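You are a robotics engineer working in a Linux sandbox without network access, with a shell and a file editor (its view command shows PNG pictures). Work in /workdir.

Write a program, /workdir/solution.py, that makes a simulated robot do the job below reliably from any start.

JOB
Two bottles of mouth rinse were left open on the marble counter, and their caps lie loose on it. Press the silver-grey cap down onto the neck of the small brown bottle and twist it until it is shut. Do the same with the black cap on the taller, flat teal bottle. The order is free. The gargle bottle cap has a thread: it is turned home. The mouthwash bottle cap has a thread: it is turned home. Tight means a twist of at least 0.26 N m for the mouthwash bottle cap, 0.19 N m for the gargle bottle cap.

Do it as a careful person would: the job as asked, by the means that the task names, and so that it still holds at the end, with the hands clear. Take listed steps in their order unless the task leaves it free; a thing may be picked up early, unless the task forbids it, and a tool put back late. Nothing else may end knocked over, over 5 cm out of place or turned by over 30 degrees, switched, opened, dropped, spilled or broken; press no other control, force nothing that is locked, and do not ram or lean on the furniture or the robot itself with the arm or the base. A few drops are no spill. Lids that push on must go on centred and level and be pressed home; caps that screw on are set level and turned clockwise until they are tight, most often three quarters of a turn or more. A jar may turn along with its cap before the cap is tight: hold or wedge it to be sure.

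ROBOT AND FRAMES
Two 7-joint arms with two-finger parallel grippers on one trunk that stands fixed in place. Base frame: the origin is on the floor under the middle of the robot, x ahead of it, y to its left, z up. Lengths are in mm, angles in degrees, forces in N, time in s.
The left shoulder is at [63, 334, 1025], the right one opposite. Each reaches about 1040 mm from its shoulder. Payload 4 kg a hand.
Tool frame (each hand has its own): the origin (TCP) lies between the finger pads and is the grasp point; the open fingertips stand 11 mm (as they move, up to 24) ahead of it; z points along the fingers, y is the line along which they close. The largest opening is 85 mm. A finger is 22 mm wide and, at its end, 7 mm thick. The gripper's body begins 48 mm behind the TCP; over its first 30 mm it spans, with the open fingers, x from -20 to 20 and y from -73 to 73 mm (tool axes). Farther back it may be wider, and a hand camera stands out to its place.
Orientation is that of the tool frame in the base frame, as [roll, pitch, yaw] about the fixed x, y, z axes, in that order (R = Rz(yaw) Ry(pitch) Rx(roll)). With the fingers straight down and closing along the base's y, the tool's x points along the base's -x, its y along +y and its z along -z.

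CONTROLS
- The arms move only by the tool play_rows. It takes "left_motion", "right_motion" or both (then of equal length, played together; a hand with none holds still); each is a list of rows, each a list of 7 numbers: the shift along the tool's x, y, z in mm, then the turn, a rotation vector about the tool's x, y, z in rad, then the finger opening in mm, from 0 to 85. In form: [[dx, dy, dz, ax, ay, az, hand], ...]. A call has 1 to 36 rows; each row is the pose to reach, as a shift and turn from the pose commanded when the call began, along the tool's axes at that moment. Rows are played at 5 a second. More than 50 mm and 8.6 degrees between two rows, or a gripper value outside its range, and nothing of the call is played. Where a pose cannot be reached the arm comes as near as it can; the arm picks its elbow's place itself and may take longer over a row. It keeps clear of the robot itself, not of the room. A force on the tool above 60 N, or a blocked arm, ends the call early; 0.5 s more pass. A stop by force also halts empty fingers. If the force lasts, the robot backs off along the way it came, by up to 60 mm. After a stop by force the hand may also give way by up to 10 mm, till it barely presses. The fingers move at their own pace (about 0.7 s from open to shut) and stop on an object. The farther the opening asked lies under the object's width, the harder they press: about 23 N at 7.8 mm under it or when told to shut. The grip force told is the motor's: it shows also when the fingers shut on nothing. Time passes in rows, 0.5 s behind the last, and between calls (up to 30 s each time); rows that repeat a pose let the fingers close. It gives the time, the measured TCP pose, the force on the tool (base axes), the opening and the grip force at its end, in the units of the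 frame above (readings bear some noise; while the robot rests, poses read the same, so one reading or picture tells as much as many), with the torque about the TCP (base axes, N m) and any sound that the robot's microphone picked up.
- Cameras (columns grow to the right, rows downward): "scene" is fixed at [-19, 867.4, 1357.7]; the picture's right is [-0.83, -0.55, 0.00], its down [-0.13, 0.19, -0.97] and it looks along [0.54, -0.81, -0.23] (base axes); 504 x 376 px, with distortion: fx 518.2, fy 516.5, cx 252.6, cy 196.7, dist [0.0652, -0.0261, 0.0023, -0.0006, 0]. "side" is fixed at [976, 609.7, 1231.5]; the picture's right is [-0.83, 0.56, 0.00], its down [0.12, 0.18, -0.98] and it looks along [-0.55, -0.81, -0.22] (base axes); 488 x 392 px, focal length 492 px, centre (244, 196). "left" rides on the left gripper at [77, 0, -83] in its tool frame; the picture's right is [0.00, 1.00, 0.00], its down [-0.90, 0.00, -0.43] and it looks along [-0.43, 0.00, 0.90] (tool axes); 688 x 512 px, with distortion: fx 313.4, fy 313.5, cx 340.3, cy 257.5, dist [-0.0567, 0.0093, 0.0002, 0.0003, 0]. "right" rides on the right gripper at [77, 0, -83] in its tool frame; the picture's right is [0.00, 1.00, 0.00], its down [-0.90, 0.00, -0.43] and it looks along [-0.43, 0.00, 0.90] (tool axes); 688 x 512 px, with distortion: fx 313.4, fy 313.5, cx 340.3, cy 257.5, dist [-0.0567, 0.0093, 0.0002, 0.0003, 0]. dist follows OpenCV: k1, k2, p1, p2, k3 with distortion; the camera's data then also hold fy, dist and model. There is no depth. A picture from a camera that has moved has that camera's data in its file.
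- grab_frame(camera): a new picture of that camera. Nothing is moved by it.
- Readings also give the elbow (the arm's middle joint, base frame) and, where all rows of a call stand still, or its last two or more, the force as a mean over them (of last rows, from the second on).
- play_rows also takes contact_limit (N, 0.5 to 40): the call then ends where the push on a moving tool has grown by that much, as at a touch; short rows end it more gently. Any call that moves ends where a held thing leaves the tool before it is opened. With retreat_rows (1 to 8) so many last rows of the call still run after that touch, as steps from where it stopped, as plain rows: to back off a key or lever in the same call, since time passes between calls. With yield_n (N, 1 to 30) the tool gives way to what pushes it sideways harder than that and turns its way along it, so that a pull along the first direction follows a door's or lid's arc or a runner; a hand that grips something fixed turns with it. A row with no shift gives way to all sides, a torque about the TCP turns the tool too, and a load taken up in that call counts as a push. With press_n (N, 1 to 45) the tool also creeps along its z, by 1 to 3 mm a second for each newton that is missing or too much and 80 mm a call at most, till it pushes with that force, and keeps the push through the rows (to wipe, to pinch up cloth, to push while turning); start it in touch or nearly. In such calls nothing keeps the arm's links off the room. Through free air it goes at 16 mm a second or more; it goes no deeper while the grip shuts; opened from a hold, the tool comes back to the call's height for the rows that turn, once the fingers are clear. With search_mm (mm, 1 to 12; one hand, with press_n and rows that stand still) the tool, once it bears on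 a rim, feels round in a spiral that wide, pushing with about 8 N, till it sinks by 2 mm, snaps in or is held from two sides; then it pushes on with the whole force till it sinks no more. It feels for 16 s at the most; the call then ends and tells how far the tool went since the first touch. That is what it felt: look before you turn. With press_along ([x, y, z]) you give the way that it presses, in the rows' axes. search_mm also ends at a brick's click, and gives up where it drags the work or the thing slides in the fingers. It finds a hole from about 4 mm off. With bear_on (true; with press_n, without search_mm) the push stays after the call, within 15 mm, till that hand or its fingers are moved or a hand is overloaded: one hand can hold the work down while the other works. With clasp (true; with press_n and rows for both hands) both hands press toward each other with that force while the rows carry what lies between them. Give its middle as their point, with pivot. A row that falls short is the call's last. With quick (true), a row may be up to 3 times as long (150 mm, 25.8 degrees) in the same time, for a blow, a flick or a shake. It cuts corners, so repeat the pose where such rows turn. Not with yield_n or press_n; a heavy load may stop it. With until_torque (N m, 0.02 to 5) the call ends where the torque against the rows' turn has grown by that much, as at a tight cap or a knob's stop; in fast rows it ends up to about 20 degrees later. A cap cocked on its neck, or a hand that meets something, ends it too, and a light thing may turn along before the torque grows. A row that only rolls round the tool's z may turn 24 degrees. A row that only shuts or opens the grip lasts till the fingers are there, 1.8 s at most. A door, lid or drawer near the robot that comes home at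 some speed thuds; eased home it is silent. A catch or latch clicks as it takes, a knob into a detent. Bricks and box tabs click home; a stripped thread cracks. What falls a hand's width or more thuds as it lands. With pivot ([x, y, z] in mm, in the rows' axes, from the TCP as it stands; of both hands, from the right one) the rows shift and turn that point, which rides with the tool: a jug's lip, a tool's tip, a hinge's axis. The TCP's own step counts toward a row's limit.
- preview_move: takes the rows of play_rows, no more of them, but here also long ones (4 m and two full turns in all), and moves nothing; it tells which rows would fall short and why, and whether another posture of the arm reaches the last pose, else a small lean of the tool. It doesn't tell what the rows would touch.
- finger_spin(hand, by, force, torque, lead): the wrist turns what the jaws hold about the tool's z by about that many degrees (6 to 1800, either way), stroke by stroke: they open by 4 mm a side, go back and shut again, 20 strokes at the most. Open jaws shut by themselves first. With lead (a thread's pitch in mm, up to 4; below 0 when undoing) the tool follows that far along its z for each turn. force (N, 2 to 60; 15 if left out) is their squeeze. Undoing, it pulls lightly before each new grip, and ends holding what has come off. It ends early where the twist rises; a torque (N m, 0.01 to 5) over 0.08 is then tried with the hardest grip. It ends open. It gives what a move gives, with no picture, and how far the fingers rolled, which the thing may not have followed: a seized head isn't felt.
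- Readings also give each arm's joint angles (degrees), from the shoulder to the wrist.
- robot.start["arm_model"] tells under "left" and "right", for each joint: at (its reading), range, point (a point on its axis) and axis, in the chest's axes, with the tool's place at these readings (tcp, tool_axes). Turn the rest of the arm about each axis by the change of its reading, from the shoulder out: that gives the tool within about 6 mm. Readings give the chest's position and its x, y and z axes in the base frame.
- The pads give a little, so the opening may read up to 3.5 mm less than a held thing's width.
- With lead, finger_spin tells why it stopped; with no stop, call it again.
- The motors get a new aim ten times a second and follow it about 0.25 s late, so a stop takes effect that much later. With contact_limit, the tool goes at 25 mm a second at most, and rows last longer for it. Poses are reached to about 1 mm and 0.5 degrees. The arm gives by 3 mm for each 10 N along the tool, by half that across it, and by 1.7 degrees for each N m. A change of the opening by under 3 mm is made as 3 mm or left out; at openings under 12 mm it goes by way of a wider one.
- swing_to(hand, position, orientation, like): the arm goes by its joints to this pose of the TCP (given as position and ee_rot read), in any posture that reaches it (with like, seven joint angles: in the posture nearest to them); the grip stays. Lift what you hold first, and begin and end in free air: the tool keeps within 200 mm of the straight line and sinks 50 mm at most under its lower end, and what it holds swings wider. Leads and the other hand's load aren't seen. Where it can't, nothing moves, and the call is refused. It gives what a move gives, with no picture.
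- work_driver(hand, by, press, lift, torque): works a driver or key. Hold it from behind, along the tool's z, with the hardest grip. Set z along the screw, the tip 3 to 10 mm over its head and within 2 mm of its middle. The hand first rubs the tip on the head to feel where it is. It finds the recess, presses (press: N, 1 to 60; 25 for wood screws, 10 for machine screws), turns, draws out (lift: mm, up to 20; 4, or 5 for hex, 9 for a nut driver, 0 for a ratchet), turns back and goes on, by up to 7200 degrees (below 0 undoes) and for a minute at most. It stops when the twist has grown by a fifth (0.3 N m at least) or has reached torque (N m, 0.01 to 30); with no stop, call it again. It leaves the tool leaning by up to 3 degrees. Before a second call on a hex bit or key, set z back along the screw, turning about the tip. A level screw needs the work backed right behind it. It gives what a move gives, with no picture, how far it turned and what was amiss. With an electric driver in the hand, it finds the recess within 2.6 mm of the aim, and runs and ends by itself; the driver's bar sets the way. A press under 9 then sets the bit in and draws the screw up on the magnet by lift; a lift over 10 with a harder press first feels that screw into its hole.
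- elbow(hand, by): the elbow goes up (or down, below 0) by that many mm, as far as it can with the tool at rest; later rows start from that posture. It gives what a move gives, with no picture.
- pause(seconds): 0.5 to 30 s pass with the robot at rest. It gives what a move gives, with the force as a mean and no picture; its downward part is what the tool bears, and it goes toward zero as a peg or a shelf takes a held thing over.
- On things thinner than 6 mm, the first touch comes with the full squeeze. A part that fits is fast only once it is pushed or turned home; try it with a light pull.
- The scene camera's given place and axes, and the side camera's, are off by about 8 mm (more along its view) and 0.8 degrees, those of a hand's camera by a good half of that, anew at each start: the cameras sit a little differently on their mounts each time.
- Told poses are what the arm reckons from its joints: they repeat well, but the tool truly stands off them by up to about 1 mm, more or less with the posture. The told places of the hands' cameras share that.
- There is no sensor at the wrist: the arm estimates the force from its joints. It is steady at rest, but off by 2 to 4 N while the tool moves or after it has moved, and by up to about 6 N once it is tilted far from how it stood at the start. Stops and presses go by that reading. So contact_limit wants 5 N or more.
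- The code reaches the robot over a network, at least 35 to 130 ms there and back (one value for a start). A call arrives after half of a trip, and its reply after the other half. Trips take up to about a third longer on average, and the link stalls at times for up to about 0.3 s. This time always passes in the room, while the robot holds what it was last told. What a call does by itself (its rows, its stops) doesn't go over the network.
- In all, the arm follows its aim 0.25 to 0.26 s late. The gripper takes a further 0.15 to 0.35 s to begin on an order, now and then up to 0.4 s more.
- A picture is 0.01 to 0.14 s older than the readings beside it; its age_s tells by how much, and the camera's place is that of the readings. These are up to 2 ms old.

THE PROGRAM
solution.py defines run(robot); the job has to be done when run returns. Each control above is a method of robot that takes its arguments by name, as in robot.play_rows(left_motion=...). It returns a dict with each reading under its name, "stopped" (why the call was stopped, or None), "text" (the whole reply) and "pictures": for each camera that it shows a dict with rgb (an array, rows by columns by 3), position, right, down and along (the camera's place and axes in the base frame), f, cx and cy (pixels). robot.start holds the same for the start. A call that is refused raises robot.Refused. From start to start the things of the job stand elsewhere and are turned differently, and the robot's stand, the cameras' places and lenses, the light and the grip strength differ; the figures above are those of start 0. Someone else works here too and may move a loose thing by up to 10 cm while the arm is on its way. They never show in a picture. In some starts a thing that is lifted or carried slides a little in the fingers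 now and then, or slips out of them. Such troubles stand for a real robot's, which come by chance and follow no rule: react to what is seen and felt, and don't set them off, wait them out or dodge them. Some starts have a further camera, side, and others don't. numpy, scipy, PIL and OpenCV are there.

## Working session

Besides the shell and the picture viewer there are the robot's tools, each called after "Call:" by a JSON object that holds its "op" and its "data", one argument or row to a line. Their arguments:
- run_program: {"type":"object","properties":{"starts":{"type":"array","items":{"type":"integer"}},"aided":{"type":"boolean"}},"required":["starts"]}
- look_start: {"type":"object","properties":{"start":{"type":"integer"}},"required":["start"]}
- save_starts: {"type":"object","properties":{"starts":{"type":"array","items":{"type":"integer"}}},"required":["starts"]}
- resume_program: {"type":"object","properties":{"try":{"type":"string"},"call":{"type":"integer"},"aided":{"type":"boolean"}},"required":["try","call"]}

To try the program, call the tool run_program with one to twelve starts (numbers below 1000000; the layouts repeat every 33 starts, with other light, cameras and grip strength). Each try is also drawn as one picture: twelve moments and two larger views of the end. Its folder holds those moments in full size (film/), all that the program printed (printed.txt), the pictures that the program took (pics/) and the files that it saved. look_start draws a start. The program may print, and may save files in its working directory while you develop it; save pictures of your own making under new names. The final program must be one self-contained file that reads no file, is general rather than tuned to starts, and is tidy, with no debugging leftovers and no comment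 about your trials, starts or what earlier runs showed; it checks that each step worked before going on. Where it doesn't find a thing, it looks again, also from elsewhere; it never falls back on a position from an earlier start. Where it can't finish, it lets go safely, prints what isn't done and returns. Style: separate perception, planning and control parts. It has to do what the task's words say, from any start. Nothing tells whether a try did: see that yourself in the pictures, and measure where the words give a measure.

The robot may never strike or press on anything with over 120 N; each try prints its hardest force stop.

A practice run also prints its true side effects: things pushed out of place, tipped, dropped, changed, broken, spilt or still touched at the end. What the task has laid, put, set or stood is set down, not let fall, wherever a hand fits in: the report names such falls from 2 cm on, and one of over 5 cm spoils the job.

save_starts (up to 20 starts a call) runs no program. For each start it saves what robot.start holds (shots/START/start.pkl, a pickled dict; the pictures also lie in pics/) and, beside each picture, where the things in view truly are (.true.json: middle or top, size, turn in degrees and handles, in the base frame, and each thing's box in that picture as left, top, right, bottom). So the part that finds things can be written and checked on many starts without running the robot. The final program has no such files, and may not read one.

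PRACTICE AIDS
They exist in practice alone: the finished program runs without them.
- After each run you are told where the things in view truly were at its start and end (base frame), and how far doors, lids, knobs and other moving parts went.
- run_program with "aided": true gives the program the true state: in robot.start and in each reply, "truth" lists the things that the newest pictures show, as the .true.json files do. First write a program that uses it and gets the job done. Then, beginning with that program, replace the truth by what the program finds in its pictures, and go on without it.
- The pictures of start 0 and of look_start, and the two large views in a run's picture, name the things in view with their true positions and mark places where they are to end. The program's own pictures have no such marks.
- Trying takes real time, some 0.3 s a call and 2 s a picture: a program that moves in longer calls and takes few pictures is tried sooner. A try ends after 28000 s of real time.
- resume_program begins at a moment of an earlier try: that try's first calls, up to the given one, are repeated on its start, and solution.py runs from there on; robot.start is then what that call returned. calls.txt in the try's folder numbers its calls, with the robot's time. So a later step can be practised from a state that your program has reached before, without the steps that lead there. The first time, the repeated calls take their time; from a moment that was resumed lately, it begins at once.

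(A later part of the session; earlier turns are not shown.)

Call:
{"op": "run_program", "data": {
  "starts": [30,31,32,62,200,265,301,456,777,1003]
}}

```text
start 30: the program ran to its end; ended at 1080 s after 627 calls; force stops 0; side effects: none; picture: runs/039_start30/film.png
truly, at the start (base frame, mm): gargle bottle middle [737.0, 68.0, 904.0], turned 109.0 degrees; mouthwash bottle middle [683.0, -138.0, 945.0], turned -96.0 degrees; mouthwash bottle cap middle [600.0, -220.0, 860.0], turned 180.0 degrees; developer bottle pump middle [644.0, -465.0, 1044.0], slid to -0.0 (shut 0.0, open 12.0); gargle bottle cap middle [610.0, 120.0, 860.0], turned 180.0 degrees; developer bottle middle [650.0, -465.0, 934.0], turned -90.0 degrees; straightener arm middle [766.0, -315.0, 897.0], turned to 9.0 degrees (shut 0.0, open 9.0)
truly, at the end (base frame, mm): gargle bottle middle [692.0, 45.0, 904.0], turned 108.0 degrees; mouthwash bottle middle [683.0, -139.0, 945.0], turned -97.0 degrees; developer bottle pump middle [644.0, -465.0, 1044.0], slid to -0.0 (shut 0.0, open 12.0); developer bottle middle [650.0, -465.0, 934.0], turned -90.0 degrees; gargling cup middle [640.0, -625.0, 895.0], turned 180.0 degrees; face towel middle [662.0, 353.0, 853.0], its own corners [[563.0, 456.0, 853.0], [557.0, 259.0, 853.0], [756.0, 253.0, 853.0], [762.0, 450.0, 853.0]], 100% lying open; mouthwash bottle cap middle [683.0, -139.0, 1050.0], turned -43.0 degrees
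truly, parts that move: developer bottle pump slides from 0 (shut) to 12 (open) mm: -0 at the start, -0 to -0 on the way, -0 at the end; straightener arm turns from 0 (shut) to 9 (open) degrees: 9 at the start, 9 to 9 on the way, 9 at the end; towel warmer button slides from 0 (shut) to 2 (open) mm: -0 at the start, -0 to -0 on the way, -0 at the end; roller case button slides from 0 (shut) to 2 (open) mm: -0 at the start, -0 to -0 on the way, -0 at the end; roller case lid turns from 0 (shut) to 100 (open) degrees: -0 at the start, -0 to -0 on the way, -0 at the end; wax warmer dial turns from 0 (shut) to 180 (open) degrees: 0 at the start, 0 to 0 on the way, 0 at the end; facial steamer switch turns from -7 (shut) to 7 (open) degrees: -7 at the start, -7 to -7 on the way, -7 at the end; straightener heat switch slides from 0 (shut) to 20 (open) mm: 0 at the start, 0 to 0 on the way, 0 at the end
the gargle bottle isn't where it was; letting go and looking again
the gargle bottle cap is tight: it has borne a twist of 0.59 N m
the right hand was stopped in row 6 (right hand): the held thing left the tool; the commanded pose is now the measured one; letting go and looking again
the mouthwash bottle cap is tight: it has borne a twist of 0.47 N m

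start 31: the program ran to its end; ended at 953 s after 573 calls; force stops 0; side effects: none; picture: runs/039_start31/film.png
truly, at the start (base frame, mm): gargle bottle middle [729.0, 43.0, 904.0], turned 171.0 degrees; mouthwash bottle middle [681.0, -159.0, 945.0], turned -145.0 degrees; mouthwash bottle cap middle [600.0, -220.0, 860.0], turned 180.0 degrees; developer bottle pump middle [644.0, -465.0, 1044.0], slid to -0.0 (shut 0.0, open 12.0); developer bottle middle [650.0, -465.0, 934.0], turned -90.0 degrees
truly, at the end (base frame, mm): gargle bottle middle [728.0, 42.0, 904.0], turned 168.0 degrees; mouthwash bottle middle [678.0, -160.0, 945.0], turned -155.0 degrees; developer bottle pump middle [644.0, -465.0, 1044.0], slid to -0.0 (shut 0.0, open 12.0); developer bottle middle [650.0, -465.0, 934.0], turned -90.0 degrees; gargling cup middle [640.0, -625.0, 895.0], turned 180.0 degrees; mouthwash bottle cap middle [678.0, -160.0, 1050.0], turned 73.0 degrees; face towel middle [662.0, 353.0, 853.0], its own corners [[563.0, 456.0, 853.0], [557.0, 259.0, 853.0], [756.0, 253.0, 853.0], [762.0, 450.0, 853.0]], 100% lying open
truly, parts that move: developer bottle pump slides from 0 (shut) to 12 (open) mm: -0 at the start, -0 to -0 on the way, -0 at the end; towel warmer button slides from 0 (shut) to 2 (open) mm: -0 at the start, -0 to -0 on the way, -0 at the end; roller case button slides from 0 (shut) to 2 (open) mm: -0 at the start, -0 to -0 on the way, -0 at the end; roller case lid turns from 0 (shut) to 100 (open) degrees: -0 at the start, -0 to -0 on the way, -0 at the end; wax warmer dial turns from 0 (shut) to 180 (open) degrees: 0 at the start, 0 to 0 on the way, 0 at the end; facial steamer switch turns from -7 (shut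) to 7 (open) degrees: -7 at the start, -7 to -7 on the way, -7 at the end; straightener arm turns from 0 (shut) to 9 (open) degrees: 9 at the start, 9 to 9 on the way, 9 at the end; kettle lid turns from 0 (shut) to 82 (open) degrees: -0 at the start, -0 to -0 on the way, -0 at the end
the left hand was stopped in row 8 (left hand): the held thing left the tool; the commanded pose is now the measured one; letting go and looking again
the gargle bottle cap is tight: it has borne a twist of 0.47 N m
the mouthwash bottle cap is tight: it has borne a twist of 0.47 N m

start 32: the program ran to its end; ended at 1169 s after 706 calls; force stops 0; side effects: none; picture: runs/039_start32/film.png
truly, at the start (base frame, mm): gargle bottle middle [760.0, 72.0, 904.0], turned 18.0 degrees; mouthwash bottle middle [773.0, -115.0, 945.0], turned -132.0 degrees; gargle bottle cap middle [660.0, 120.0, 860.0], turned 180.0 degrees
truly, at the end (base frame, mm): gargle bottle middle [825.0, 48.0, 904.0], turned 23.0 degrees; mouthwash bottle middle [772.0, -117.0, 945.0], turned -131.0 degrees; developer bottle pump middle [694.0, -465.0, 1044.0], slid to -0.0 (shut 0.0, open 12.0); developer bottle middle [700.0, -465.0, 934.0], turned -90.0 degrees; gargling cup middle [690.0, -625.0, 895.0], turned 180.0 degrees
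truly, parts that move: developer bottle pump slides from 0 (shut) to 12 (open) mm: -0 at the start, -0 to -0 on the way, -0 at the end; roller case button slides from 0 (shut) to 2 (open) mm: -0 at the start, -0 to -0 on the way, -0 at the end; roller case lid turns from 0 (shut) to 100 (open) degrees: -0 at the start, -0 to -0 on the way, -0 at the end; wax warmer dial turns from 0 (shut) to 180 (open) degrees: 0 at the start, 0 to 0 on the way, 0 at the end; towel warmer button slides from 0 (shut) to 2 (open) mm: -0 at the start, -0 to -0 on the way, -0 at the end; straightener arm turns from 0 (shut) to 9 (open) degrees: 9 at the start, 9 to 9 on the way, 9 at the end; facial steamer switch turns from -7 (shut) to 7 (open) degrees: -7 at the start, -7 to -7 on the way, -7 at the end; kettle lid turns from 0 (shut) to 82 (open) degrees: -0 at the start, -0 to -0 on the way, -0 at the end
the gargle bottle isn't where it was; letting go and looking again
the left hand was stopped in row 11 (left hand): the held thing left the tool; the commanded pose is now the measured one; letting go and looking again
the mouthwash bottle cap is tight: it has borne a twist of 0.48 N m
the gargle bottle cap is tight: it has borne a twist of 0.41 N m

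start 62: the program ran to its end; ended at 898 s after 559 calls; force stops 0; side effects: none; picture: runs/039_start62/film.png
truly, at the start (base frame, mm): gargle bottle middle [797.0, 124.0, 904.0], turned -31.0 degrees; mouthwash bottle middle [795.0, -61.0, 945.0], turned -95.0 degrees; mouthwash bottle cap middle [700.0, -170.0, 860.0], turned 180.0 degrees; developer bottle pump middle [745.0, -415.0, 1044.0], slid to -0.0 (shut 0.0, open 12.0)
truly, at the end (base frame, mm): gargle bottle middle [796.0, 122.0, 904.0], turned -39.0 degrees; mouthwash bottle middle [787.0, -68.0, 945.0], turned -84.0 degrees; developer bottle pump middle [745.0, -415.0, 1044.0], slid to -0.0 (shut 0.0, open 12.0); developer bottle middle [750.0, -415.0, 934.0], turned -90.0 degrees; gargling cup middle [740.0, -575.0, 895.0], turned 180.0 degrees
truly, parts that move: developer bottle pump slides from 0 (shut) to 12 (open) mm: -0 at the start, -0 to -0 on the way, -0 at the end; roller case button slides from 0 (shut) to 2 (open) mm: -0 at the start, -0 to -0 on the way, -0 at the end; roller case lid turns from 0 (shut) to 100 (open) degrees: -0 at the start, -0 to -0 on the way, -0 at the end; wax warmer dial turns from 0 (shut) to 180 (open) degrees: 0 at the start, 0 to 0 on the way, 0 at the end; towel warmer button slides from 0 (shut) to 2 (open) mm: -0 at the start, -0 to -0 on the way, -0 at the end; straightener arm turns from 0 (shut) to 9 (open) degrees: 9 at the start, 9 to 9 on the way, 9 at the end; facial steamer switch turns from -7 (shut) to 7 (open) degrees: -7 at the start, -7 to -7 on the way, -7 at the end; kettle lid turns from 0 (shut) to 82 (open) degrees: -0 at the start, -0 to -0 on the way, -0 at the end
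the gargle bottle cap is tight: it has borne a twist of 0.65 N m
the mouthwash bottle cap is tight: it has borne a twist of 0.72 N m

start 200: the program ran to its end; ended at 555 s after 373 calls; force stops 0; side effects: none; picture: runs/039_start200/film.png
truly, at the start (base frame, mm): gargle bottle middle [722.0, 122.0, 904.0], turned -131.0 degrees; mouthwash bottle middle [679.0, -38.0, 945.0], turned -47.0 degrees; gargle bottle cap middle [610.0, 170.0, 860.0], turned 180.0 degrees; heated roller middle [700.0, 225.0, 881.0], turned 180.0 degrees; mouthwash bottle cap middle [600.0, -170.0, 860.0], turned 180.0 degrees; developer bottle pump middle [645.0, -415.0, 1044.0], slid to -0.0 (shut 0.0, open 12.0); face towel middle [662.0, 403.0, 853.0], its own corners [[563.0, 506.0, 853.0], [557.0, 309.0, 853.0], [756.0, 303.0, 853.0], [762.0, 500.0, 853.0]], 100% lying open
truly, at the end (base frame, mm): gargle bottle middle [724.0, 122.0, 904.0], turned -119.0 degrees; mouthwash bottle middle [678.0, -38.0, 945.0], turned -48.0 degrees; developer bottle pump middle [645.0, -415.0, 1044.0], slid to -0.0 (shut 0.0, open 12.0); developer bottle middle [650.0, -415.0, 934.0], turned -90.0 degrees; gargling cup middle [640.0, -575.0, 895.0], turned 180.0 degrees; face towel middle [662.0, 403.0, 853.0], its own corners [[563.0, 506.0, 853.0], [557.0, 309.0, 853.0], [756.0, 303.0, 853.0], [762.0, 500.0, 853.0]], 100% lying open
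truly, parts that move: developer bottle pump slides from 0 (shut) to 12 (open) mm: -0 at the start, -0 to -0 on the way, -0 at the end; towel warmer button slides from 0 (shut) to 2 (open) mm: -0 at the start, -0 to -0 on the way, -0 at the end; roller case button slides from 0 (shut) to 2 (open) mm: -0 at the start, -0 to -0 on the way, -0 at the end; roller case lid turns from 0 (shut) to 100 (open) degrees: -0 at the start, -0 to -0 on the way, -0 at the end; facial steamer switch turns from -7 (shut) to 7 (open) degrees: -7 at the start, -7 to -7 on the way, -7 at the end; wax warmer dial turns from 0 (shut) to 180 (open) degrees: 0 at the start, 0 to 0 on the way, 0 at the end; straightener arm turns from 0 (shut) to 9 (open) degrees: 9 at the start, 9 to 9 on the way, 9 at the end; straightener heat switch slides from 0 (shut) to 20 (open) mm: 0 at the start, 0 to 0 on the way, 0 at the end
the gargle bottle cap is tight: it has borne a twist of 0.47 N m
the mouthwash bottle cap is tight: it has borne a twist of 0.46 N m

start 265: the program ran to its end; ended at 789 s after 496 calls; force stops 0; side effects: none; picture: runs/039_start265/film.png
truly, at the start (base frame, mm): gargle bottle middle [741.0, 80.0, 904.0], turned 149.0 degrees; mouthwash bottle middle [729.0, -41.0, 945.0], turned -2.0 degrees; gargle bottle cap middle [660.0, 170.0, 860.0], turned 180.0 degrees; heated roller middle [750.0, 225.0, 881.0], turned 180.0 degrees
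truly, at the end (base frame, mm): gargle bottle middle [743.0, 80.0, 904.0], turned 152.0 degrees; mouthwash bottle middle [728.0, -41.0, 945.0], turned -2.0 degrees; developer bottle pump middle [695.0, -415.0, 1044.0], slid to -0.0 (shut 0.0, open 12.0); developer bottle middle [700.0, -415.0, 934.0], turned -90.0 degrees; gargling cup middle [690.0, -575.0, 895.0], turned 180.0 degrees; face towel middle [712.0, 403.0, 853.0], its own corners [[613.0, 506.0, 853.0], [607.0, 309.0, 853.0], [806.0, 302.0, 853.0], [812.0, 500.0, 853.0]], 100% lying open
truly, parts that move: developer bottle pump slides from 0 (shut) to 12 (open) mm: -0 at the start, -0 to -0 on the way, -0 at the end; roller case button slides from 0 (shut) to 2 (open) mm: -0 at the start, -0 to -0 on the way, -0 at the end; roller case lid turns from 0 (shut) to 100 (open) degrees: -0 at the start, -0 to -0 on the way, -0 at the end; facial steamer switch turns from -7 (shut) to 7 (open) degrees: -7 at the start, -7 to -7 on the way, -7 at the end; wax warmer dial turns from 0 (shut) to 180 (open) degrees: 0 at the start, 0 to 0 on the way, 0 at the end; towel warmer button slides from 0 (shut) to 2 (open) mm: -0 at the start, -0 to -0 on the way, -0 at the end; straightener arm turns from 0 (shut) to 9 (open) degrees: 9 at the start, 9 to 9 on the way, 9 at the end; kettle lid turns from 0 (shut) to 82 (open) degrees: -0 at the start, -0 to -0 on the way, -0 at the end
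the gargle bottle cap is tight: it has borne a twist of 0.41 N m
the right hand was stopped in row 9 (right hand): the held thing left the tool; the commanded pose is now the measured one; letting go and looking again
the mouthwash bottle cap is tight: it has borne a twist of 0.47 N m

start 301: the program ran to its end; ended at 854 s after 527 calls; force stops 0; side effects: none; picture: runs/039_start301/film.png
truly, at the start (base frame, mm): gargle bottle middle [763.0, 73.0, 904.0], turned -46.0 degrees; mouthwash bottle middle [762.0, -49.0, 945.0], turned 124.0 degrees; developer bottle pump middle [695.0, -415.0, 1044.0], slid to -0.0 (shut 0.0, open 12.0); gargle bottle cap middle [660.0, 170.0, 860.0], turned 180.0 degrees; mouthwash bottle cap middle [650.0, -170.0, 860.0], turned 180.0 degrees; developer bottle middle [700.0, -415.0, 934.0], turned -90.0 degrees; heated roller middle [750.0, 225.0, 881.0], turned 180.0 degrees
truly, at the end (base frame, mm): gargle bottle middle [715.0, 30.0, 904.0], turned -51.0 degrees; mouthwash bottle middle [760.0, -49.0, 945.0], turned 123.0 degrees; developer bottle pump middle [695.0, -415.0, 1044.0], slid to -0.0 (shut 0.0, open 12.0); developer bottle middle [700.0, -415.0, 934.0], turned -90.0 degrees; gargling cup middle [690.0, -575.0, 895.0], turned 180.0 degrees; face towel middle [712.0, 403.0, 853.0], its own corners [[613.0, 506.0, 853.0], [607.0, 309.0, 853.0], [806.0, 302.0, 853.0], [812.0, 500.0, 853.0]], 100% lying open
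truly, parts that move: developer bottle pump slides from 0 (shut) to 12 (open) mm: -0 at the start, -0 to -0 on the way, -0 at the end; roller case button slides from 0 (shut) to 2 (open) mm: -0 at the start, -0 to -0 on the way, -0 at the end; roller case lid turns from 0 (shut) to 100 (open) degrees: -0 at the start, -0 to -0 on the way, -0 at the end; facial steamer switch turns from -7 (shut) to 7 (open) degrees: -7 at the start, -7 to -7 on the way, -7 at the end; wax warmer dial turns from 0 (shut) to 180 (open) degrees: 0 at the start, 0 to 0 on the way, 0 at the end; towel warmer button slides from 0 (shut) to 2 (open) mm: -0 at the start, -0 to -0 on the way, -0 at the end; straightener arm turns from 0 (shut) to 9 (open) degrees: 9 at the start, 9 to 9 on the way, 9 at the end; straightener heat switch slides from 0 (shut) to 20 (open) mm: 0 at the start, 0 to 0 on the way, 0 at the end
the gargle bottle isn't where it was; letting go and looking again
the gargle bottle cap is tight: it has borne a twist of 0.58 N m
the mouthwash bottle cap is tight: it has borne a twist of 0.48 N m

start 456: the program ran to its end; ended at 1582 s after 907 calls; force stops 0; side effects: gargle/cap tipped; picture: runs/039_start456/film.png
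truly, at the start (base frame, mm): gargle bottle middle [767.0, 68.0, 904.0], turned 52.0 degrees; mouthwash bottle middle [770.0, -76.0, 945.0], turned -59.0 degrees
truly, at the end (base frame, mm): gargle bottle middle [646.0, 60.0, 904.0], turned 40.0 degrees; mouthwash bottle middle [771.0, -76.0, 945.0], turned -59.0 degrees; developer bottle pump middle [695.0, -415.0, 1044.0], slid to -0.0 (shut 0.0, open 12.0); developer bottle middle [700.0, -415.0, 934.0], turned -90.0 degrees; gargling cup middle [690.0, -575.0, 895.0], turned 180.0 degrees; face towel middle [712.0, 403.0, 853.0], its own corners [[613.0, 506.0, 853.0], [607.0, 309.0, 853.0], [806.0, 302.0, 853.0], [812.0, 500.0, 853.0]], 100% lying open
truly, parts that move: developer bottle pump slides from 0 (shut) to 12 (open) mm: -0 at the start, -0 to -0 on the way, -0 at the end; roller case button slides from 0 (shut) to 2 (open) mm: -0 at the start, -0 to -0 on the way, -0 at the end; roller case lid turns from 0 (shut) to 100 (open) degrees: -0 at the start, -0 to -0 on the way, -0 at the end; facial steamer switch turns from -7 (shut) to 7 (open) degrees: -7 at the start, -7 to -7 on the way, -7 at the end; wax warmer dial turns from 0 (shut) to 180 (open) degrees: 0 at the start, 0 to 0 on the way, 0 at the end; straightener arm turns from 0 (shut) to 9 (open) degrees: 9 at the start, 9 to 9 on the way, 9 at the end; straightener heat switch slides from 0 (shut) to 20 (open) mm: 0 at the start, 0 to 0 on the way, 0 at the end; kettle lid turns from 0 (shut) to 82 (open) degrees: -0 at the start, -0 to -0 on the way, -0 at the end
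the left hand was stopped in row 12 (left hand): the held thing left the tool; the commanded pose is now the measured one; letting go and looking again
the gargle bottle cap doesn't come to rest over the neck; letting go and looking again
the left hand was stopped in row 8 (left hand): the held thing left the tool; the commanded pose is now the measured one
the mouthwash bottle cap is tight: it has borne a twist of 0.47 N m
the left hand was stopped in row 11 (left hand): the held thing left the tool; the commanded pose is now the measured one; letting go and looking again
the left hand was stopped in row 13 (left hand): the held thing left the tool; the commanded pose is now the measured one; letting go and looking again
there is no room to put the gargle bottle back; letting go and looking again
there is no room to put the gargle bottle back; letting go and looking again
there is no room to put the gargle bottle back; letting go and looking again
there is no room to put the gargle bottle back; letting go and looking again
not done: the gargle bottle cap isn't tight on its bottle
not done: the gargle bottle isn't back at its place

start 777: the program ran to its end; ended at 801 s after 505 calls; force stops 0; side effects: none; picture: runs/039_start777/film.png
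truly, at the start (base frame, mm): gargle bottle middle [766.0, 66.0, 904.0], turned -73.0 degrees; mouthwash bottle middle [762.0, -38.0, 945.0], turned 120.0 degrees; mouthwash bottle cap middle [650.0, -170.0, 860.0], turned 180.0 degrees
truly, at the end (base frame, mm): gargle bottle middle [768.0, 65.0, 904.0], turned -74.0 degrees; mouthwash bottle middle [762.0, -39.0, 945.0], turned 120.0 degrees; developer bottle pump middle [695.0, -415.0, 1044.0], slid to -0.0 (shut 0.0, open 12.0); developer bottle middle [700.0, -415.0, 934.0], turned -90.0 degrees; gargling cup middle [690.0, -575.0, 895.0], turned 180.0 degrees; face towel middle [712.0, 403.0, 853.0], its own corners [[613.0, 506.0, 853.0], [607.0, 309.0, 853.0], [806.0, 302.0, 853.0], [812.0, 500.0, 853.0]], 100% lying open
truly, parts that move: developer bottle pump slides from 0 (shut) to 12 (open) mm: -0 at the start, -0 to -0 on the way, -0 at the end; roller case button slides from 0 (shut) to 2 (open) mm: -0 at the start, -0 to -0 on the way, -0 at the end; roller case lid turns from 0 (shut) to 100 (open) degrees: -0 at the start, -0 to -0 on the way, -0 at the end; facial steamer switch turns from -7 (shut) to 7 (open) degrees: -7 at the start, -7 to -7 on the way, -7 at the end; wax warmer dial turns from 0 (shut) to 180 (open) degrees: 0 at the start, 0 to 0 on the way, 0 at the end; towel warmer button slides from 0 (shut) to 2 (open) mm: -0 at the start, -0 to -0 on the way, -0 at the end; straightener arm turns from 0 (shut) to 9 (open) degrees: 9 at the start, 9 to 9 on the way, 9 at the end; kettle lid turns from 0 (shut) to 82 (open) degrees: -0 at the start, -0 to -0 on the way, -0 at the end
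the gargle bottle cap is tight: it has borne a twist of 0.41 N m
the mouthwash bottle cap is tight: it has borne a twist of 0.47 N m

start 1003: the program ran to its end; ended at 732 s after 475 calls; force stops 0; side effects: none; picture: runs/039_start1003/film.png
truly, at the start (base frame, mm): gargle bottle middle [785.0, 107.0, 904.0], turned 125.0 degrees; mouthwash bottle middle [802.0, -58.0, 945.0], turned 47.0 degrees
truly, at the end (base frame, mm): gargle bottle middle [785.0, 107.0, 904.0], turned 125.0 degrees; mouthwash bottle middle [804.0, -57.0, 945.0], turned 24.0 degrees; developer bottle pump middle [745.0, -415.0, 1044.0], slid to -0.0 (shut 0.0, open 12.0); developer bottle middle [750.0, -415.0, 934.0], turned -90.0 degrees; gargling cup middle [740.0, -575.0, 895.0], turned 180.0 degrees
truly, parts that move: developer bottle pump slides from 0 (shut) to 12 (open) mm: -0 at the start, -0 to -0 on the way, -0 at the end; roller case button slides from 0 (shut) to 2 (open) mm: -0 at the start, -0 to -0 on the way, -0 at the end; roller case lid turns from 0 (shut) to 100 (open) degrees: -0 at the start, -0 to -0 on the way, -0 at the end; wax warmer dial turns from 0 (shut) to 180 (open) degrees: 0 at the start, 0 to 0 on the way, 0 at the end; straightener arm turns from 0 (shut) to 9 (open) degrees: 9 at the start, 9 to 9 on the way, 9 at the end; facial steamer switch turns from -7 (shut) to 7 (open) degrees: -7 at the start, -7 to -7 on the way, -7 at the end; kettle lid turns from 0 (shut) to 82 (open) degrees: -0 at the start, -0 to -0 on the way, -0 at the end; straightener heat switch slides from 0 (shut) to 20 (open) mm: 0 at the start, 0 to 0 on the way, 0 at the end
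the gargle bottle cap is tight: it has borne a twist of 0.47 N m
the mouthwash bottle cap is tight: it has borne a twist of 0.47 N m
```

```bash
cd /workdir && ls runs/039_start456 && wc -l runs/039_start456/calls.txt && grep -n -i "left the tool\|stopped" runs/039_start456/calls.txt | cut -c1-260 | head -30; head -5 runs/039_start456/calls.txt | cut -c1-300
```

```text
calls.txt
film
film.png
pics
printed.txt
solution.py
906 runs/039_start456/calls.txt
1 8.3 s swing_to
2 16.5 s swing_to
3 19.6 s play_rows
4 20.6 s play_rows
5 21.6 s pause
```

View /workdir/runs/039_start456/film.png

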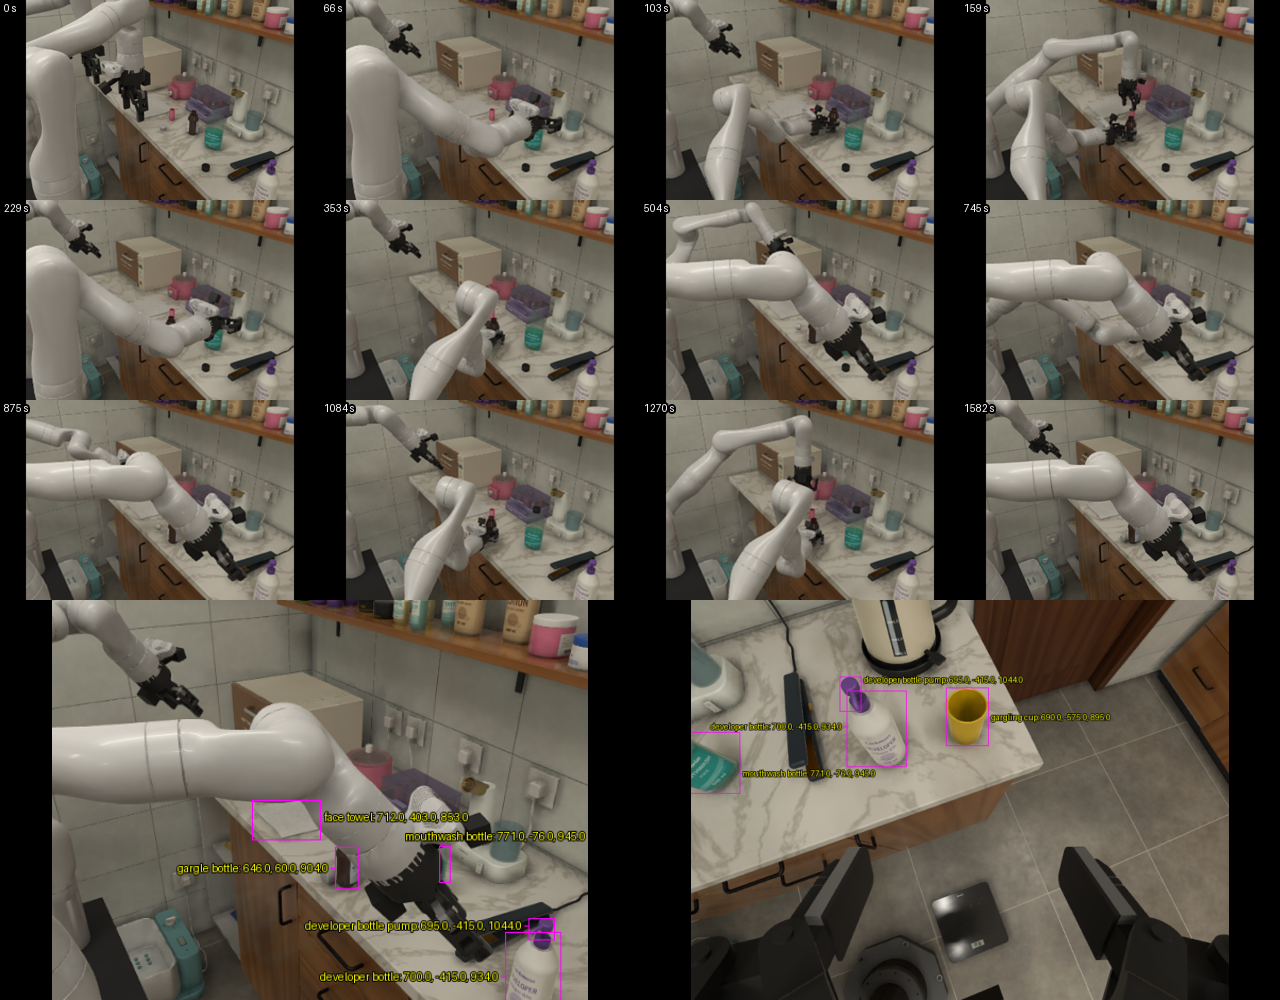

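```bash
cd /workdir && for s in 30 31 32 62 200 265 301 456 777 1003; do echo $s $(ls runs/039_start$s/pics/*.png | wc -l) $(ls runs/039_start$s/pics/*.png | sort -V | tail -7 | xargs -n1 basename); done; ls runs/039_start456/film
```

```text
30 141 649_left.png 661_left.png 664_left.png 667_left.png 672_right.png 675_right.png 678_right.png
31 123 595_left.png 607_left.png 610_left.png 613_left.png 617_right.png 620_right.png 623_right.png
32 165 730_right.png 742_left.png 745_left.png 748_left.png 752_right.png 755_right.png 758_right.png
62 125 579_left.png 592_left.png 595_left.png 598_left.png 602_right.png 605_right.png 608_right.png
200 78 386_left.png 398_left.png 402_left.png 405_left.png 409_right.png 412_right.png 415_right.png
265 107 516_left.png 528_left.png 531_left.png 535_left.png 539_right.png 542_right.png 545_right.png
301 121 546_left.png 559_left.png 562_left.png 565_left.png 569_right.png 572_right.png 575_right.png
456 212 946_right.png 952_left.png 955_left.png 958_left.png 962_right.png 965_right.png 968_right.png
777 108 525_left.png 537_left.png 540_left.png 544_left.png 548_right.png 551_right.png 554_right.png
1003 97 491_left.png 504_left.png 507_left.png 510_left.png 514_right.png 517_right.png 520_right.png
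00_0s.png
01_66s.png
02_103s.png
03_159s.png
04_229s.png
05_353s.png
06_504s.png
07_745s.png
08_875s.png
09_1084s.png
10_1270s.png
11_1582s.png
```

```bash
cd /workdir && python3 - <<'E'
import glob,re
from PIL import Image, ImageDraw
S=[30,31,32,62,200,265,301,456,777,1003]
sheet=Image.new('RGB',(4*480,3*357))
for i,s in enumerate(S):
    fs=sorted(glob.glob(f'runs/039_start{s}/pics/*_right.png'),key=lambda f:int(f.split('/')[-1].split('_')[0]))
    im=Image.open(fs[-3]).convert('RGB').resize((480,357))
    ImageDraw.Draw(im).text((5,5),str(s),fill=(255,255,0))
    sheet.paste(im,((i%4)*480,(i//4)*357))
sheet.save('view/end039.png')
fs=sorted(glob.glob('runs/039_start456/pics/*.png'),key=lambda f:int(f.split('/')[-1].split('_')[0]))
print([f.split('/')[-1][:-4] for f in fs])
E
```

```text
['000_scene', '000_left', '000_right', '000_side', '009_left', '012_left', '016_left', '021_right', '025_right', '029_right', '037_right', '040_right', '044_right', '047_right', '051_right', '054_right', '058_right', '061_right', '065_right', '071_right', '074_right', '078_right', '081_right', '085_right', '088_right', '094_right', '098_right', '106_left', '109_left', '112_left', '139_left', '142_left', '145_left', '150_right', '153_right', '157_right', '164_right', '167_right', '170_right', '174_right', '177_right', '180_right', '183_right', '187_right', '190_right', '194_right', '197_right', '203_right', '207_right', '214_left', '217_left', '220_left', '227_right', '229_left', '232_right', '234_left', '237_right', '239_left', '243_right', '245_left', '248_right', '250_left', '278_left', '282_left', '285_left', '289_right', '292_right', '296_right', '303_left', '306_left', '309_left', '312_left', '317_left', '320_left', '323_left', '326_left', '329_left', '332_left', '335_left', '348_left',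 '351_left', '355_left', '359_right', '362_right', '365_right', '372_left', '375_left', '378_left', '381_left', '384_left', '387_left', '391_left', '396_left', '401_left', '407_left', '410_left', '413_left', '417_left', '420_left', '425_left', '428_left', '434_right', '438_right', '441_right', '447_left', '449_right', '509_left', '512_left', '515_left', '518_left', '521_left', '524_left', '537_left', '540_left', '543_left', '547_right', '550_right', '554_right', '560_left', '563_left', '566_left', '569_left', '572_left', '575_left', '581_left', '584_left', '587_left', '590_left', '593_left', '606_left', '609_left', '612_left', '616_right', '619_right', '622_right', '630_left', '633_left', '636_left', '662_left', '665_left', '668_left', '672_right', '675_right', '678_right', '685_right', '688_right', '691_right', '694_right', '697_right', '700_right', '703_right', '706_right', '709_right', '713_right', '716_right', '721_right', '725_right', '732_left', '735_left', '738_left', '761_left', '764_left', '767_left', '771_right', '774_right', '777_right', '785_right', '788_right', '791_right', '794_right', '798_right', '801_right', '804_right', '807_right', '810_right', '814_right', '817_right', '822_right', '825_right', '831_left', '834_left', '837_left', '860_left', '863_left', '866_left', '870_right', '873_right', '876_right', '883_left', '886_left', '889_left', '893_right', '896_right', '899_right', '905_left', '908_left', '912_left', '916_right', '919_right', '922_right', '928_left', '931_left', '934_left', '939_right', '943_right', '946_right', '952_left', '955_left', '958_left', '962_right', '965_right', '968_right']
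```

View /workdir/view/end039.png

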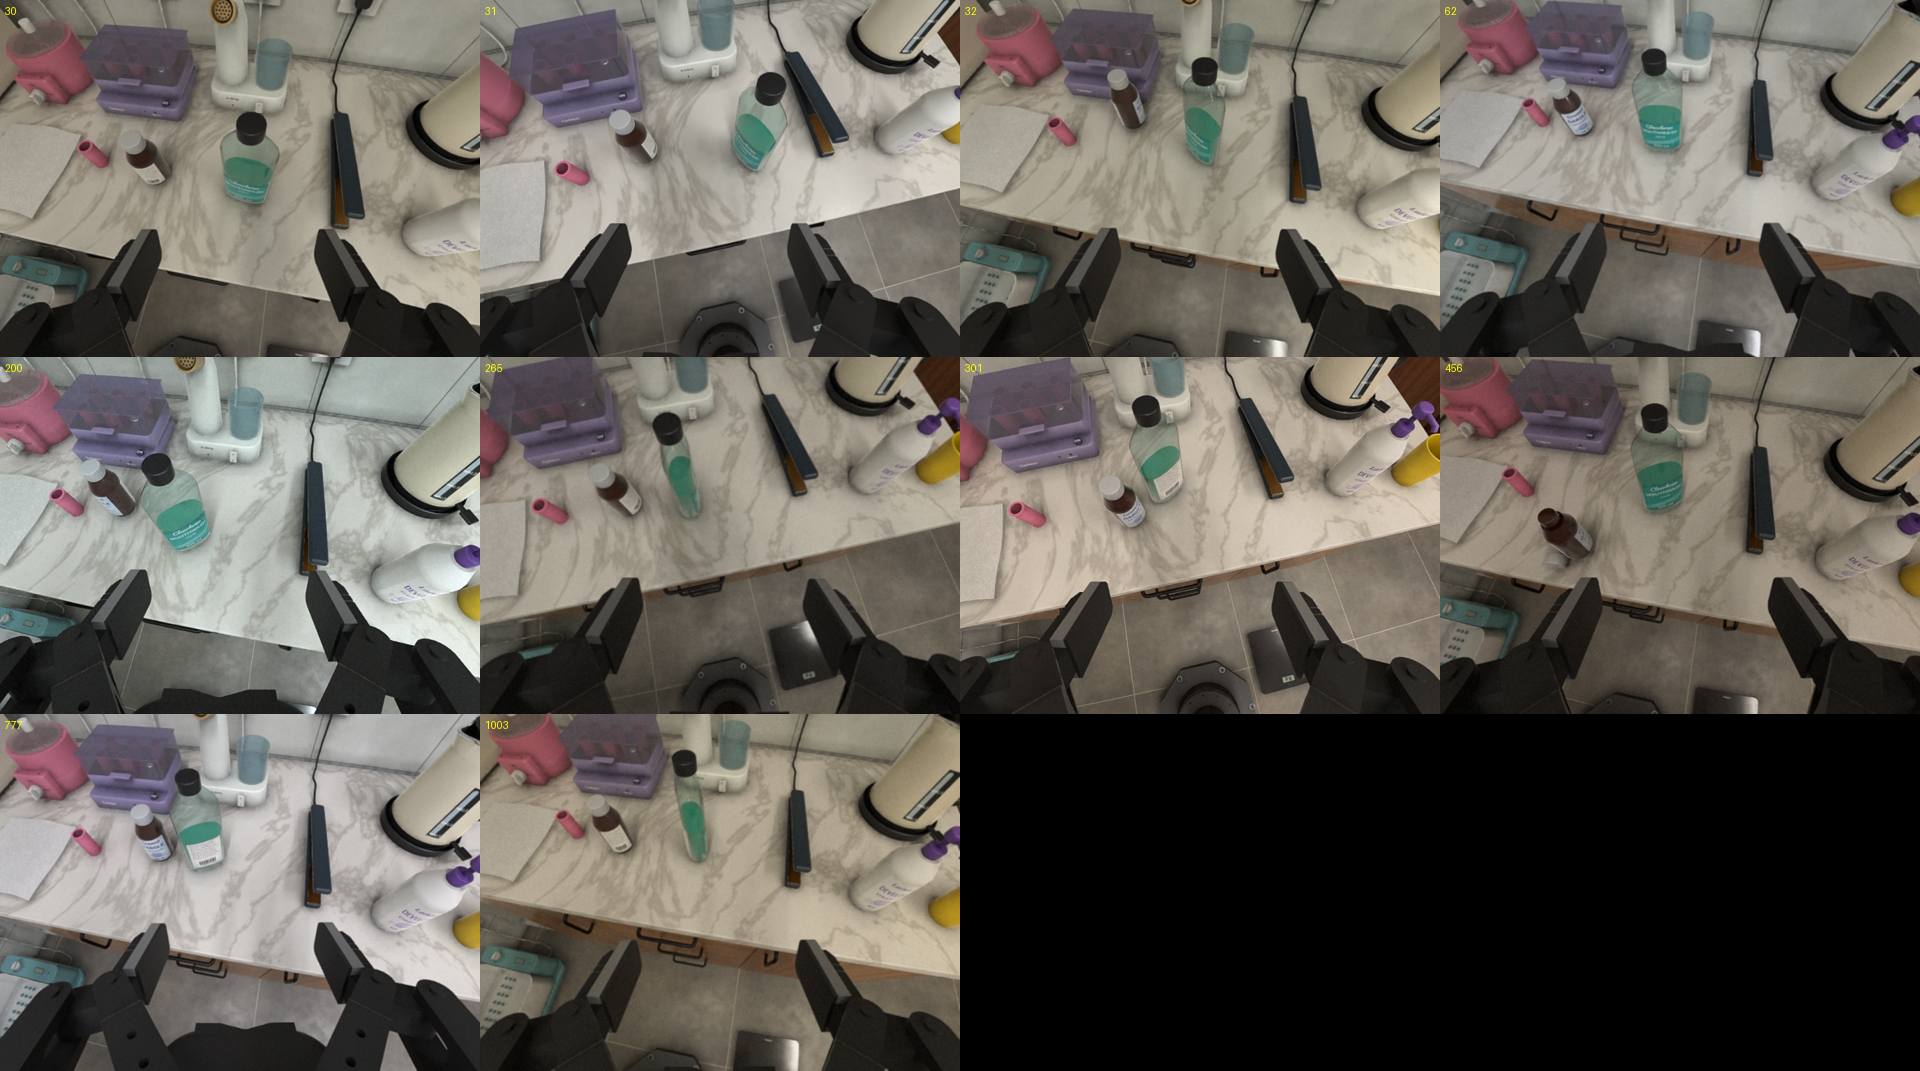

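```bash
cd /workdir && python3 - <<'E'
from PIL import Image, ImageDraw
N=['112_left','145_left','220_left','227_right','229_left','232_right','237_right','243_right','248_right','250_left','285_left','636_left','668_left','738_left','767_left','837_left','866_left','946_right','955_left','958_left']
sheet=Image.new('RGB',(5*400,4*298))
for i,n in enumerate(N):
    im=Image.open(f'runs/039_start456/pics/{n}.png').convert('RGB').resize((400,298))
    ImageDraw.Draw(im).text((5,5),n,fill=(255,255,0))
    sheet.paste(im,((i%5)*400,(i//5)*298))
sheet.save('view/f456.png')
E
cat src/40_control.py
```

```text
# ======================================================================================
# Control: the arms, the fingers and the cameras
# ======================================================================================

TRAVEL, CAREFUL, GENTLE = 170.0, 90.0, 55.0      # mean speeds in mm/s
ROWS_PER_SECOND, MAX_ROWS = 5, 36
TOUCH, BUMP = 10.0, 14.0                         # contact limits in N
DUCK = 120.0                                     # by which an elbow goes down to make way
GIVE = 1.7                                       # degrees by which an arm gives for each N m


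class Arm:
    """One arm with its hand. `readings` is shared by both arms and kept up to date by each."""

    def __init__(self, robot, hand, readings):
        self.robot, self.hand, self.readings = robot, hand, readings
        self.opening = WIDE_OPEN
        self.heading = 0.0
        self.ducking = False

    def read(self, name):
        return np.array(self.readings[f"{self.hand}_{name}"], dtype=float)

    @property
    def position(self):
        return self.read("position")

    @property
    def axes(self):
        return Rotation.from_euler("xyz", self.read("ee_rot"), degrees=True).as_matrix()

    @property
    def pose(self):
        _, y, z = self.axes.T
        heading = self.heading + wrap(bearing(np.cross(UP, y)) - self.heading)
        return make_pose(self.position, heading, np.degrees(np.arctan2(-z[2], z @ level(heading))))

    @property
    def width(self):
        return float(self.read("gripper_width"))

    @property
    def strain(self):
        """The torque about the upright on the resting hand, but for an offset. It is told by how
        far the arm gives, which is steadier than the arm's own estimate."""
        return self.pose[3] / GIVE

    def call(self, control, **arguments):
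        try:
            reply = getattr(self.robot, control)(**arguments)
        except self.robot.Refused as refusal:
            raise Trouble(f"the {self.hand} arm refused a move: {refusal}") from refusal
        self.readings.update(reply)
        return reply

    def play(self, steps, **options):
        """Plays rows, given as shift and turn in the tool's axes; the fingers keep their order."""
        rows = [[*map(float, step), float(self.opening)] for step in steps]
        return self.call("play_rows", **{f"{self.hand}_motion": rows}, **options)

    def swing(self, pose):
        """Goes by the joints, through free air, into the posture that has the elbow up. Where the
        arm finds no way, it tries again from a little higher."""
        if path_length([self.pose, pose]) < 10.0:
            return
        angles = Rotation.from_matrix(tool_axes(pose)).as_euler("xyz", degrees=True)
        aim = dict(hand=self.hand, position=pose[:3].tolist(), orientation=angles.tolist(),
                   like=[0.0, 10.0, 0.0, 100.0, 0.0, 50.0 if pose[4] > 30.0 else -45.0, 0.0])
        for rise in (25.0, 10.0, 10.0, None):
            try:
                self.call("swing_to", **aim)
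                break
            except Trouble:
                if rise is None:
                    raise
                self.steer(shifted(self.pose, rise * UP))
        self.heading = pose[3]
        self.expect(pose)

    def steer(self, pose, speed=GENTLE, **options):
        """Moves straight to a pose, easing in and out. Returns why it stopped early, or None."""
        start, position, axes = self.pose, self.position, self.axes
        change = pose - start
        seconds = max(np.linalg.norm(change[:3]) / speed, np.linalg.norm(change[3:]) / min(0.3 * speed, 25.0))
        count = int(np.ceil(seconds * ROWS_PER_SECOND)) + 1
        if count > MAX_ROWS:
            return self.steer(start + change / 2, speed, **options) or self.steer(pose, speed, **options)
        shares = np.arange(1, count + 1) / count
        poses = start + (shares ** 2 * (3 - 2 * shares))[:, None] * change
        turns = Rotation.from_matrix(axes.T @ tool_axes(poses)).as_rotvec()
        reply = self.play(np.hstack([(poses[:, :3] - position) @ axes, turns]), **options)
        self.heading = (start[3] + pose[3]) / 2
        return reply["stopped"]

    def move(self, pose, speed=GENTLE, **options):
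        """Moves straight to a pose, and makes up for it if the arm's aim lay off, as after a press."""
        for _ in range(2):
            stopped = self.steer(pose, speed, **options)
            if stopped:
                raise Trouble(f"the {self.hand} hand was {stopped}")
            if np.linalg.norm(pose[:3] - self.position) < 2.5:
                break
        self.expect(pose)

    def follow(self, path, speed, **options):
        for pose in path:
            if path_length([self.pose, pose]) > 1.5:
                self.move(pose, speed, **options)

    def roll(self, angle, pivot=np.zeros(3), **options):
        """Turns about the tool's z through a point of the tool frame, clockwise for a hand that
        points down."""
        count = int(np.ceil(abs(angle) / 8.0))
        turns = Rotation.from_euler("z", np.linspace(0, angle, count + 1)[1:, None], degrees=True)
        stopped = self.play(np.hstack([pivot - turns.apply(pivot), turns.as_rotvec()]), **options)["stopped"]
        if stopped:
            raise Trouble(f"the {self.hand} hand was {stopped}")

    def duck(self, ducking):
        """Lowers the elbow, so that the other arm can pass over it, or raises it again."""
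        if ducking != self.ducking:
            self.ducking = ducking
            self.call("elbow", hand=self.hand, by=-DUCK if ducking else DUCK)

    def press(self, force, seconds):
        self.play([np.zeros(6)] * round(seconds * ROWS_PER_SECOND), press_n=force)

    def wait(self, seconds):
        self.call("pause", seconds=seconds)

    def expect(self, pose):
        miss = pose - self.pose
        if np.linalg.norm(miss[:3]) > 9.0 or np.linalg.norm(miss[3:]) > 4.0:
            raise Trouble(f"the {self.hand} hand fell short of its aim by {np.linalg.norm(miss[:3]):.0f} mm")

    def set_fingers(self, opening):
        self.opening = opening
        self.play([np.zeros(6)])

    def holds(self, shape):
        """Whether the fingers are shut on something of this width; a flat thing may be askew in them."""
        return self.opening < shape.width and -5.0 < self.width - shape.width < (11.0 if shape.is_flat else 4.0)

    def expect_hold(self, shape):
        if not self.holds(shape):
            raise Trouble(f"the {shape.name} left the fingers")

    def grip(self, shape):
        self.set_fingers(0.0)
        if abs(self.width - shape.width) > 2.0:
            self.wait(1.0)
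        if not self.holds(shape):
            raise Trouble(f"the fingers shut to {self.width:.0f} mm, which isn't the {shape.name}")

    def picture(self):
        """A picture from the hand at rest, with the tool's position and axes and the opening."""
        self.wait(0.5)
        reply = self.robot.grab_frame(camera=self.hand)
        return reply["pictures"][self.hand], self.position, self.axes, self.width
```

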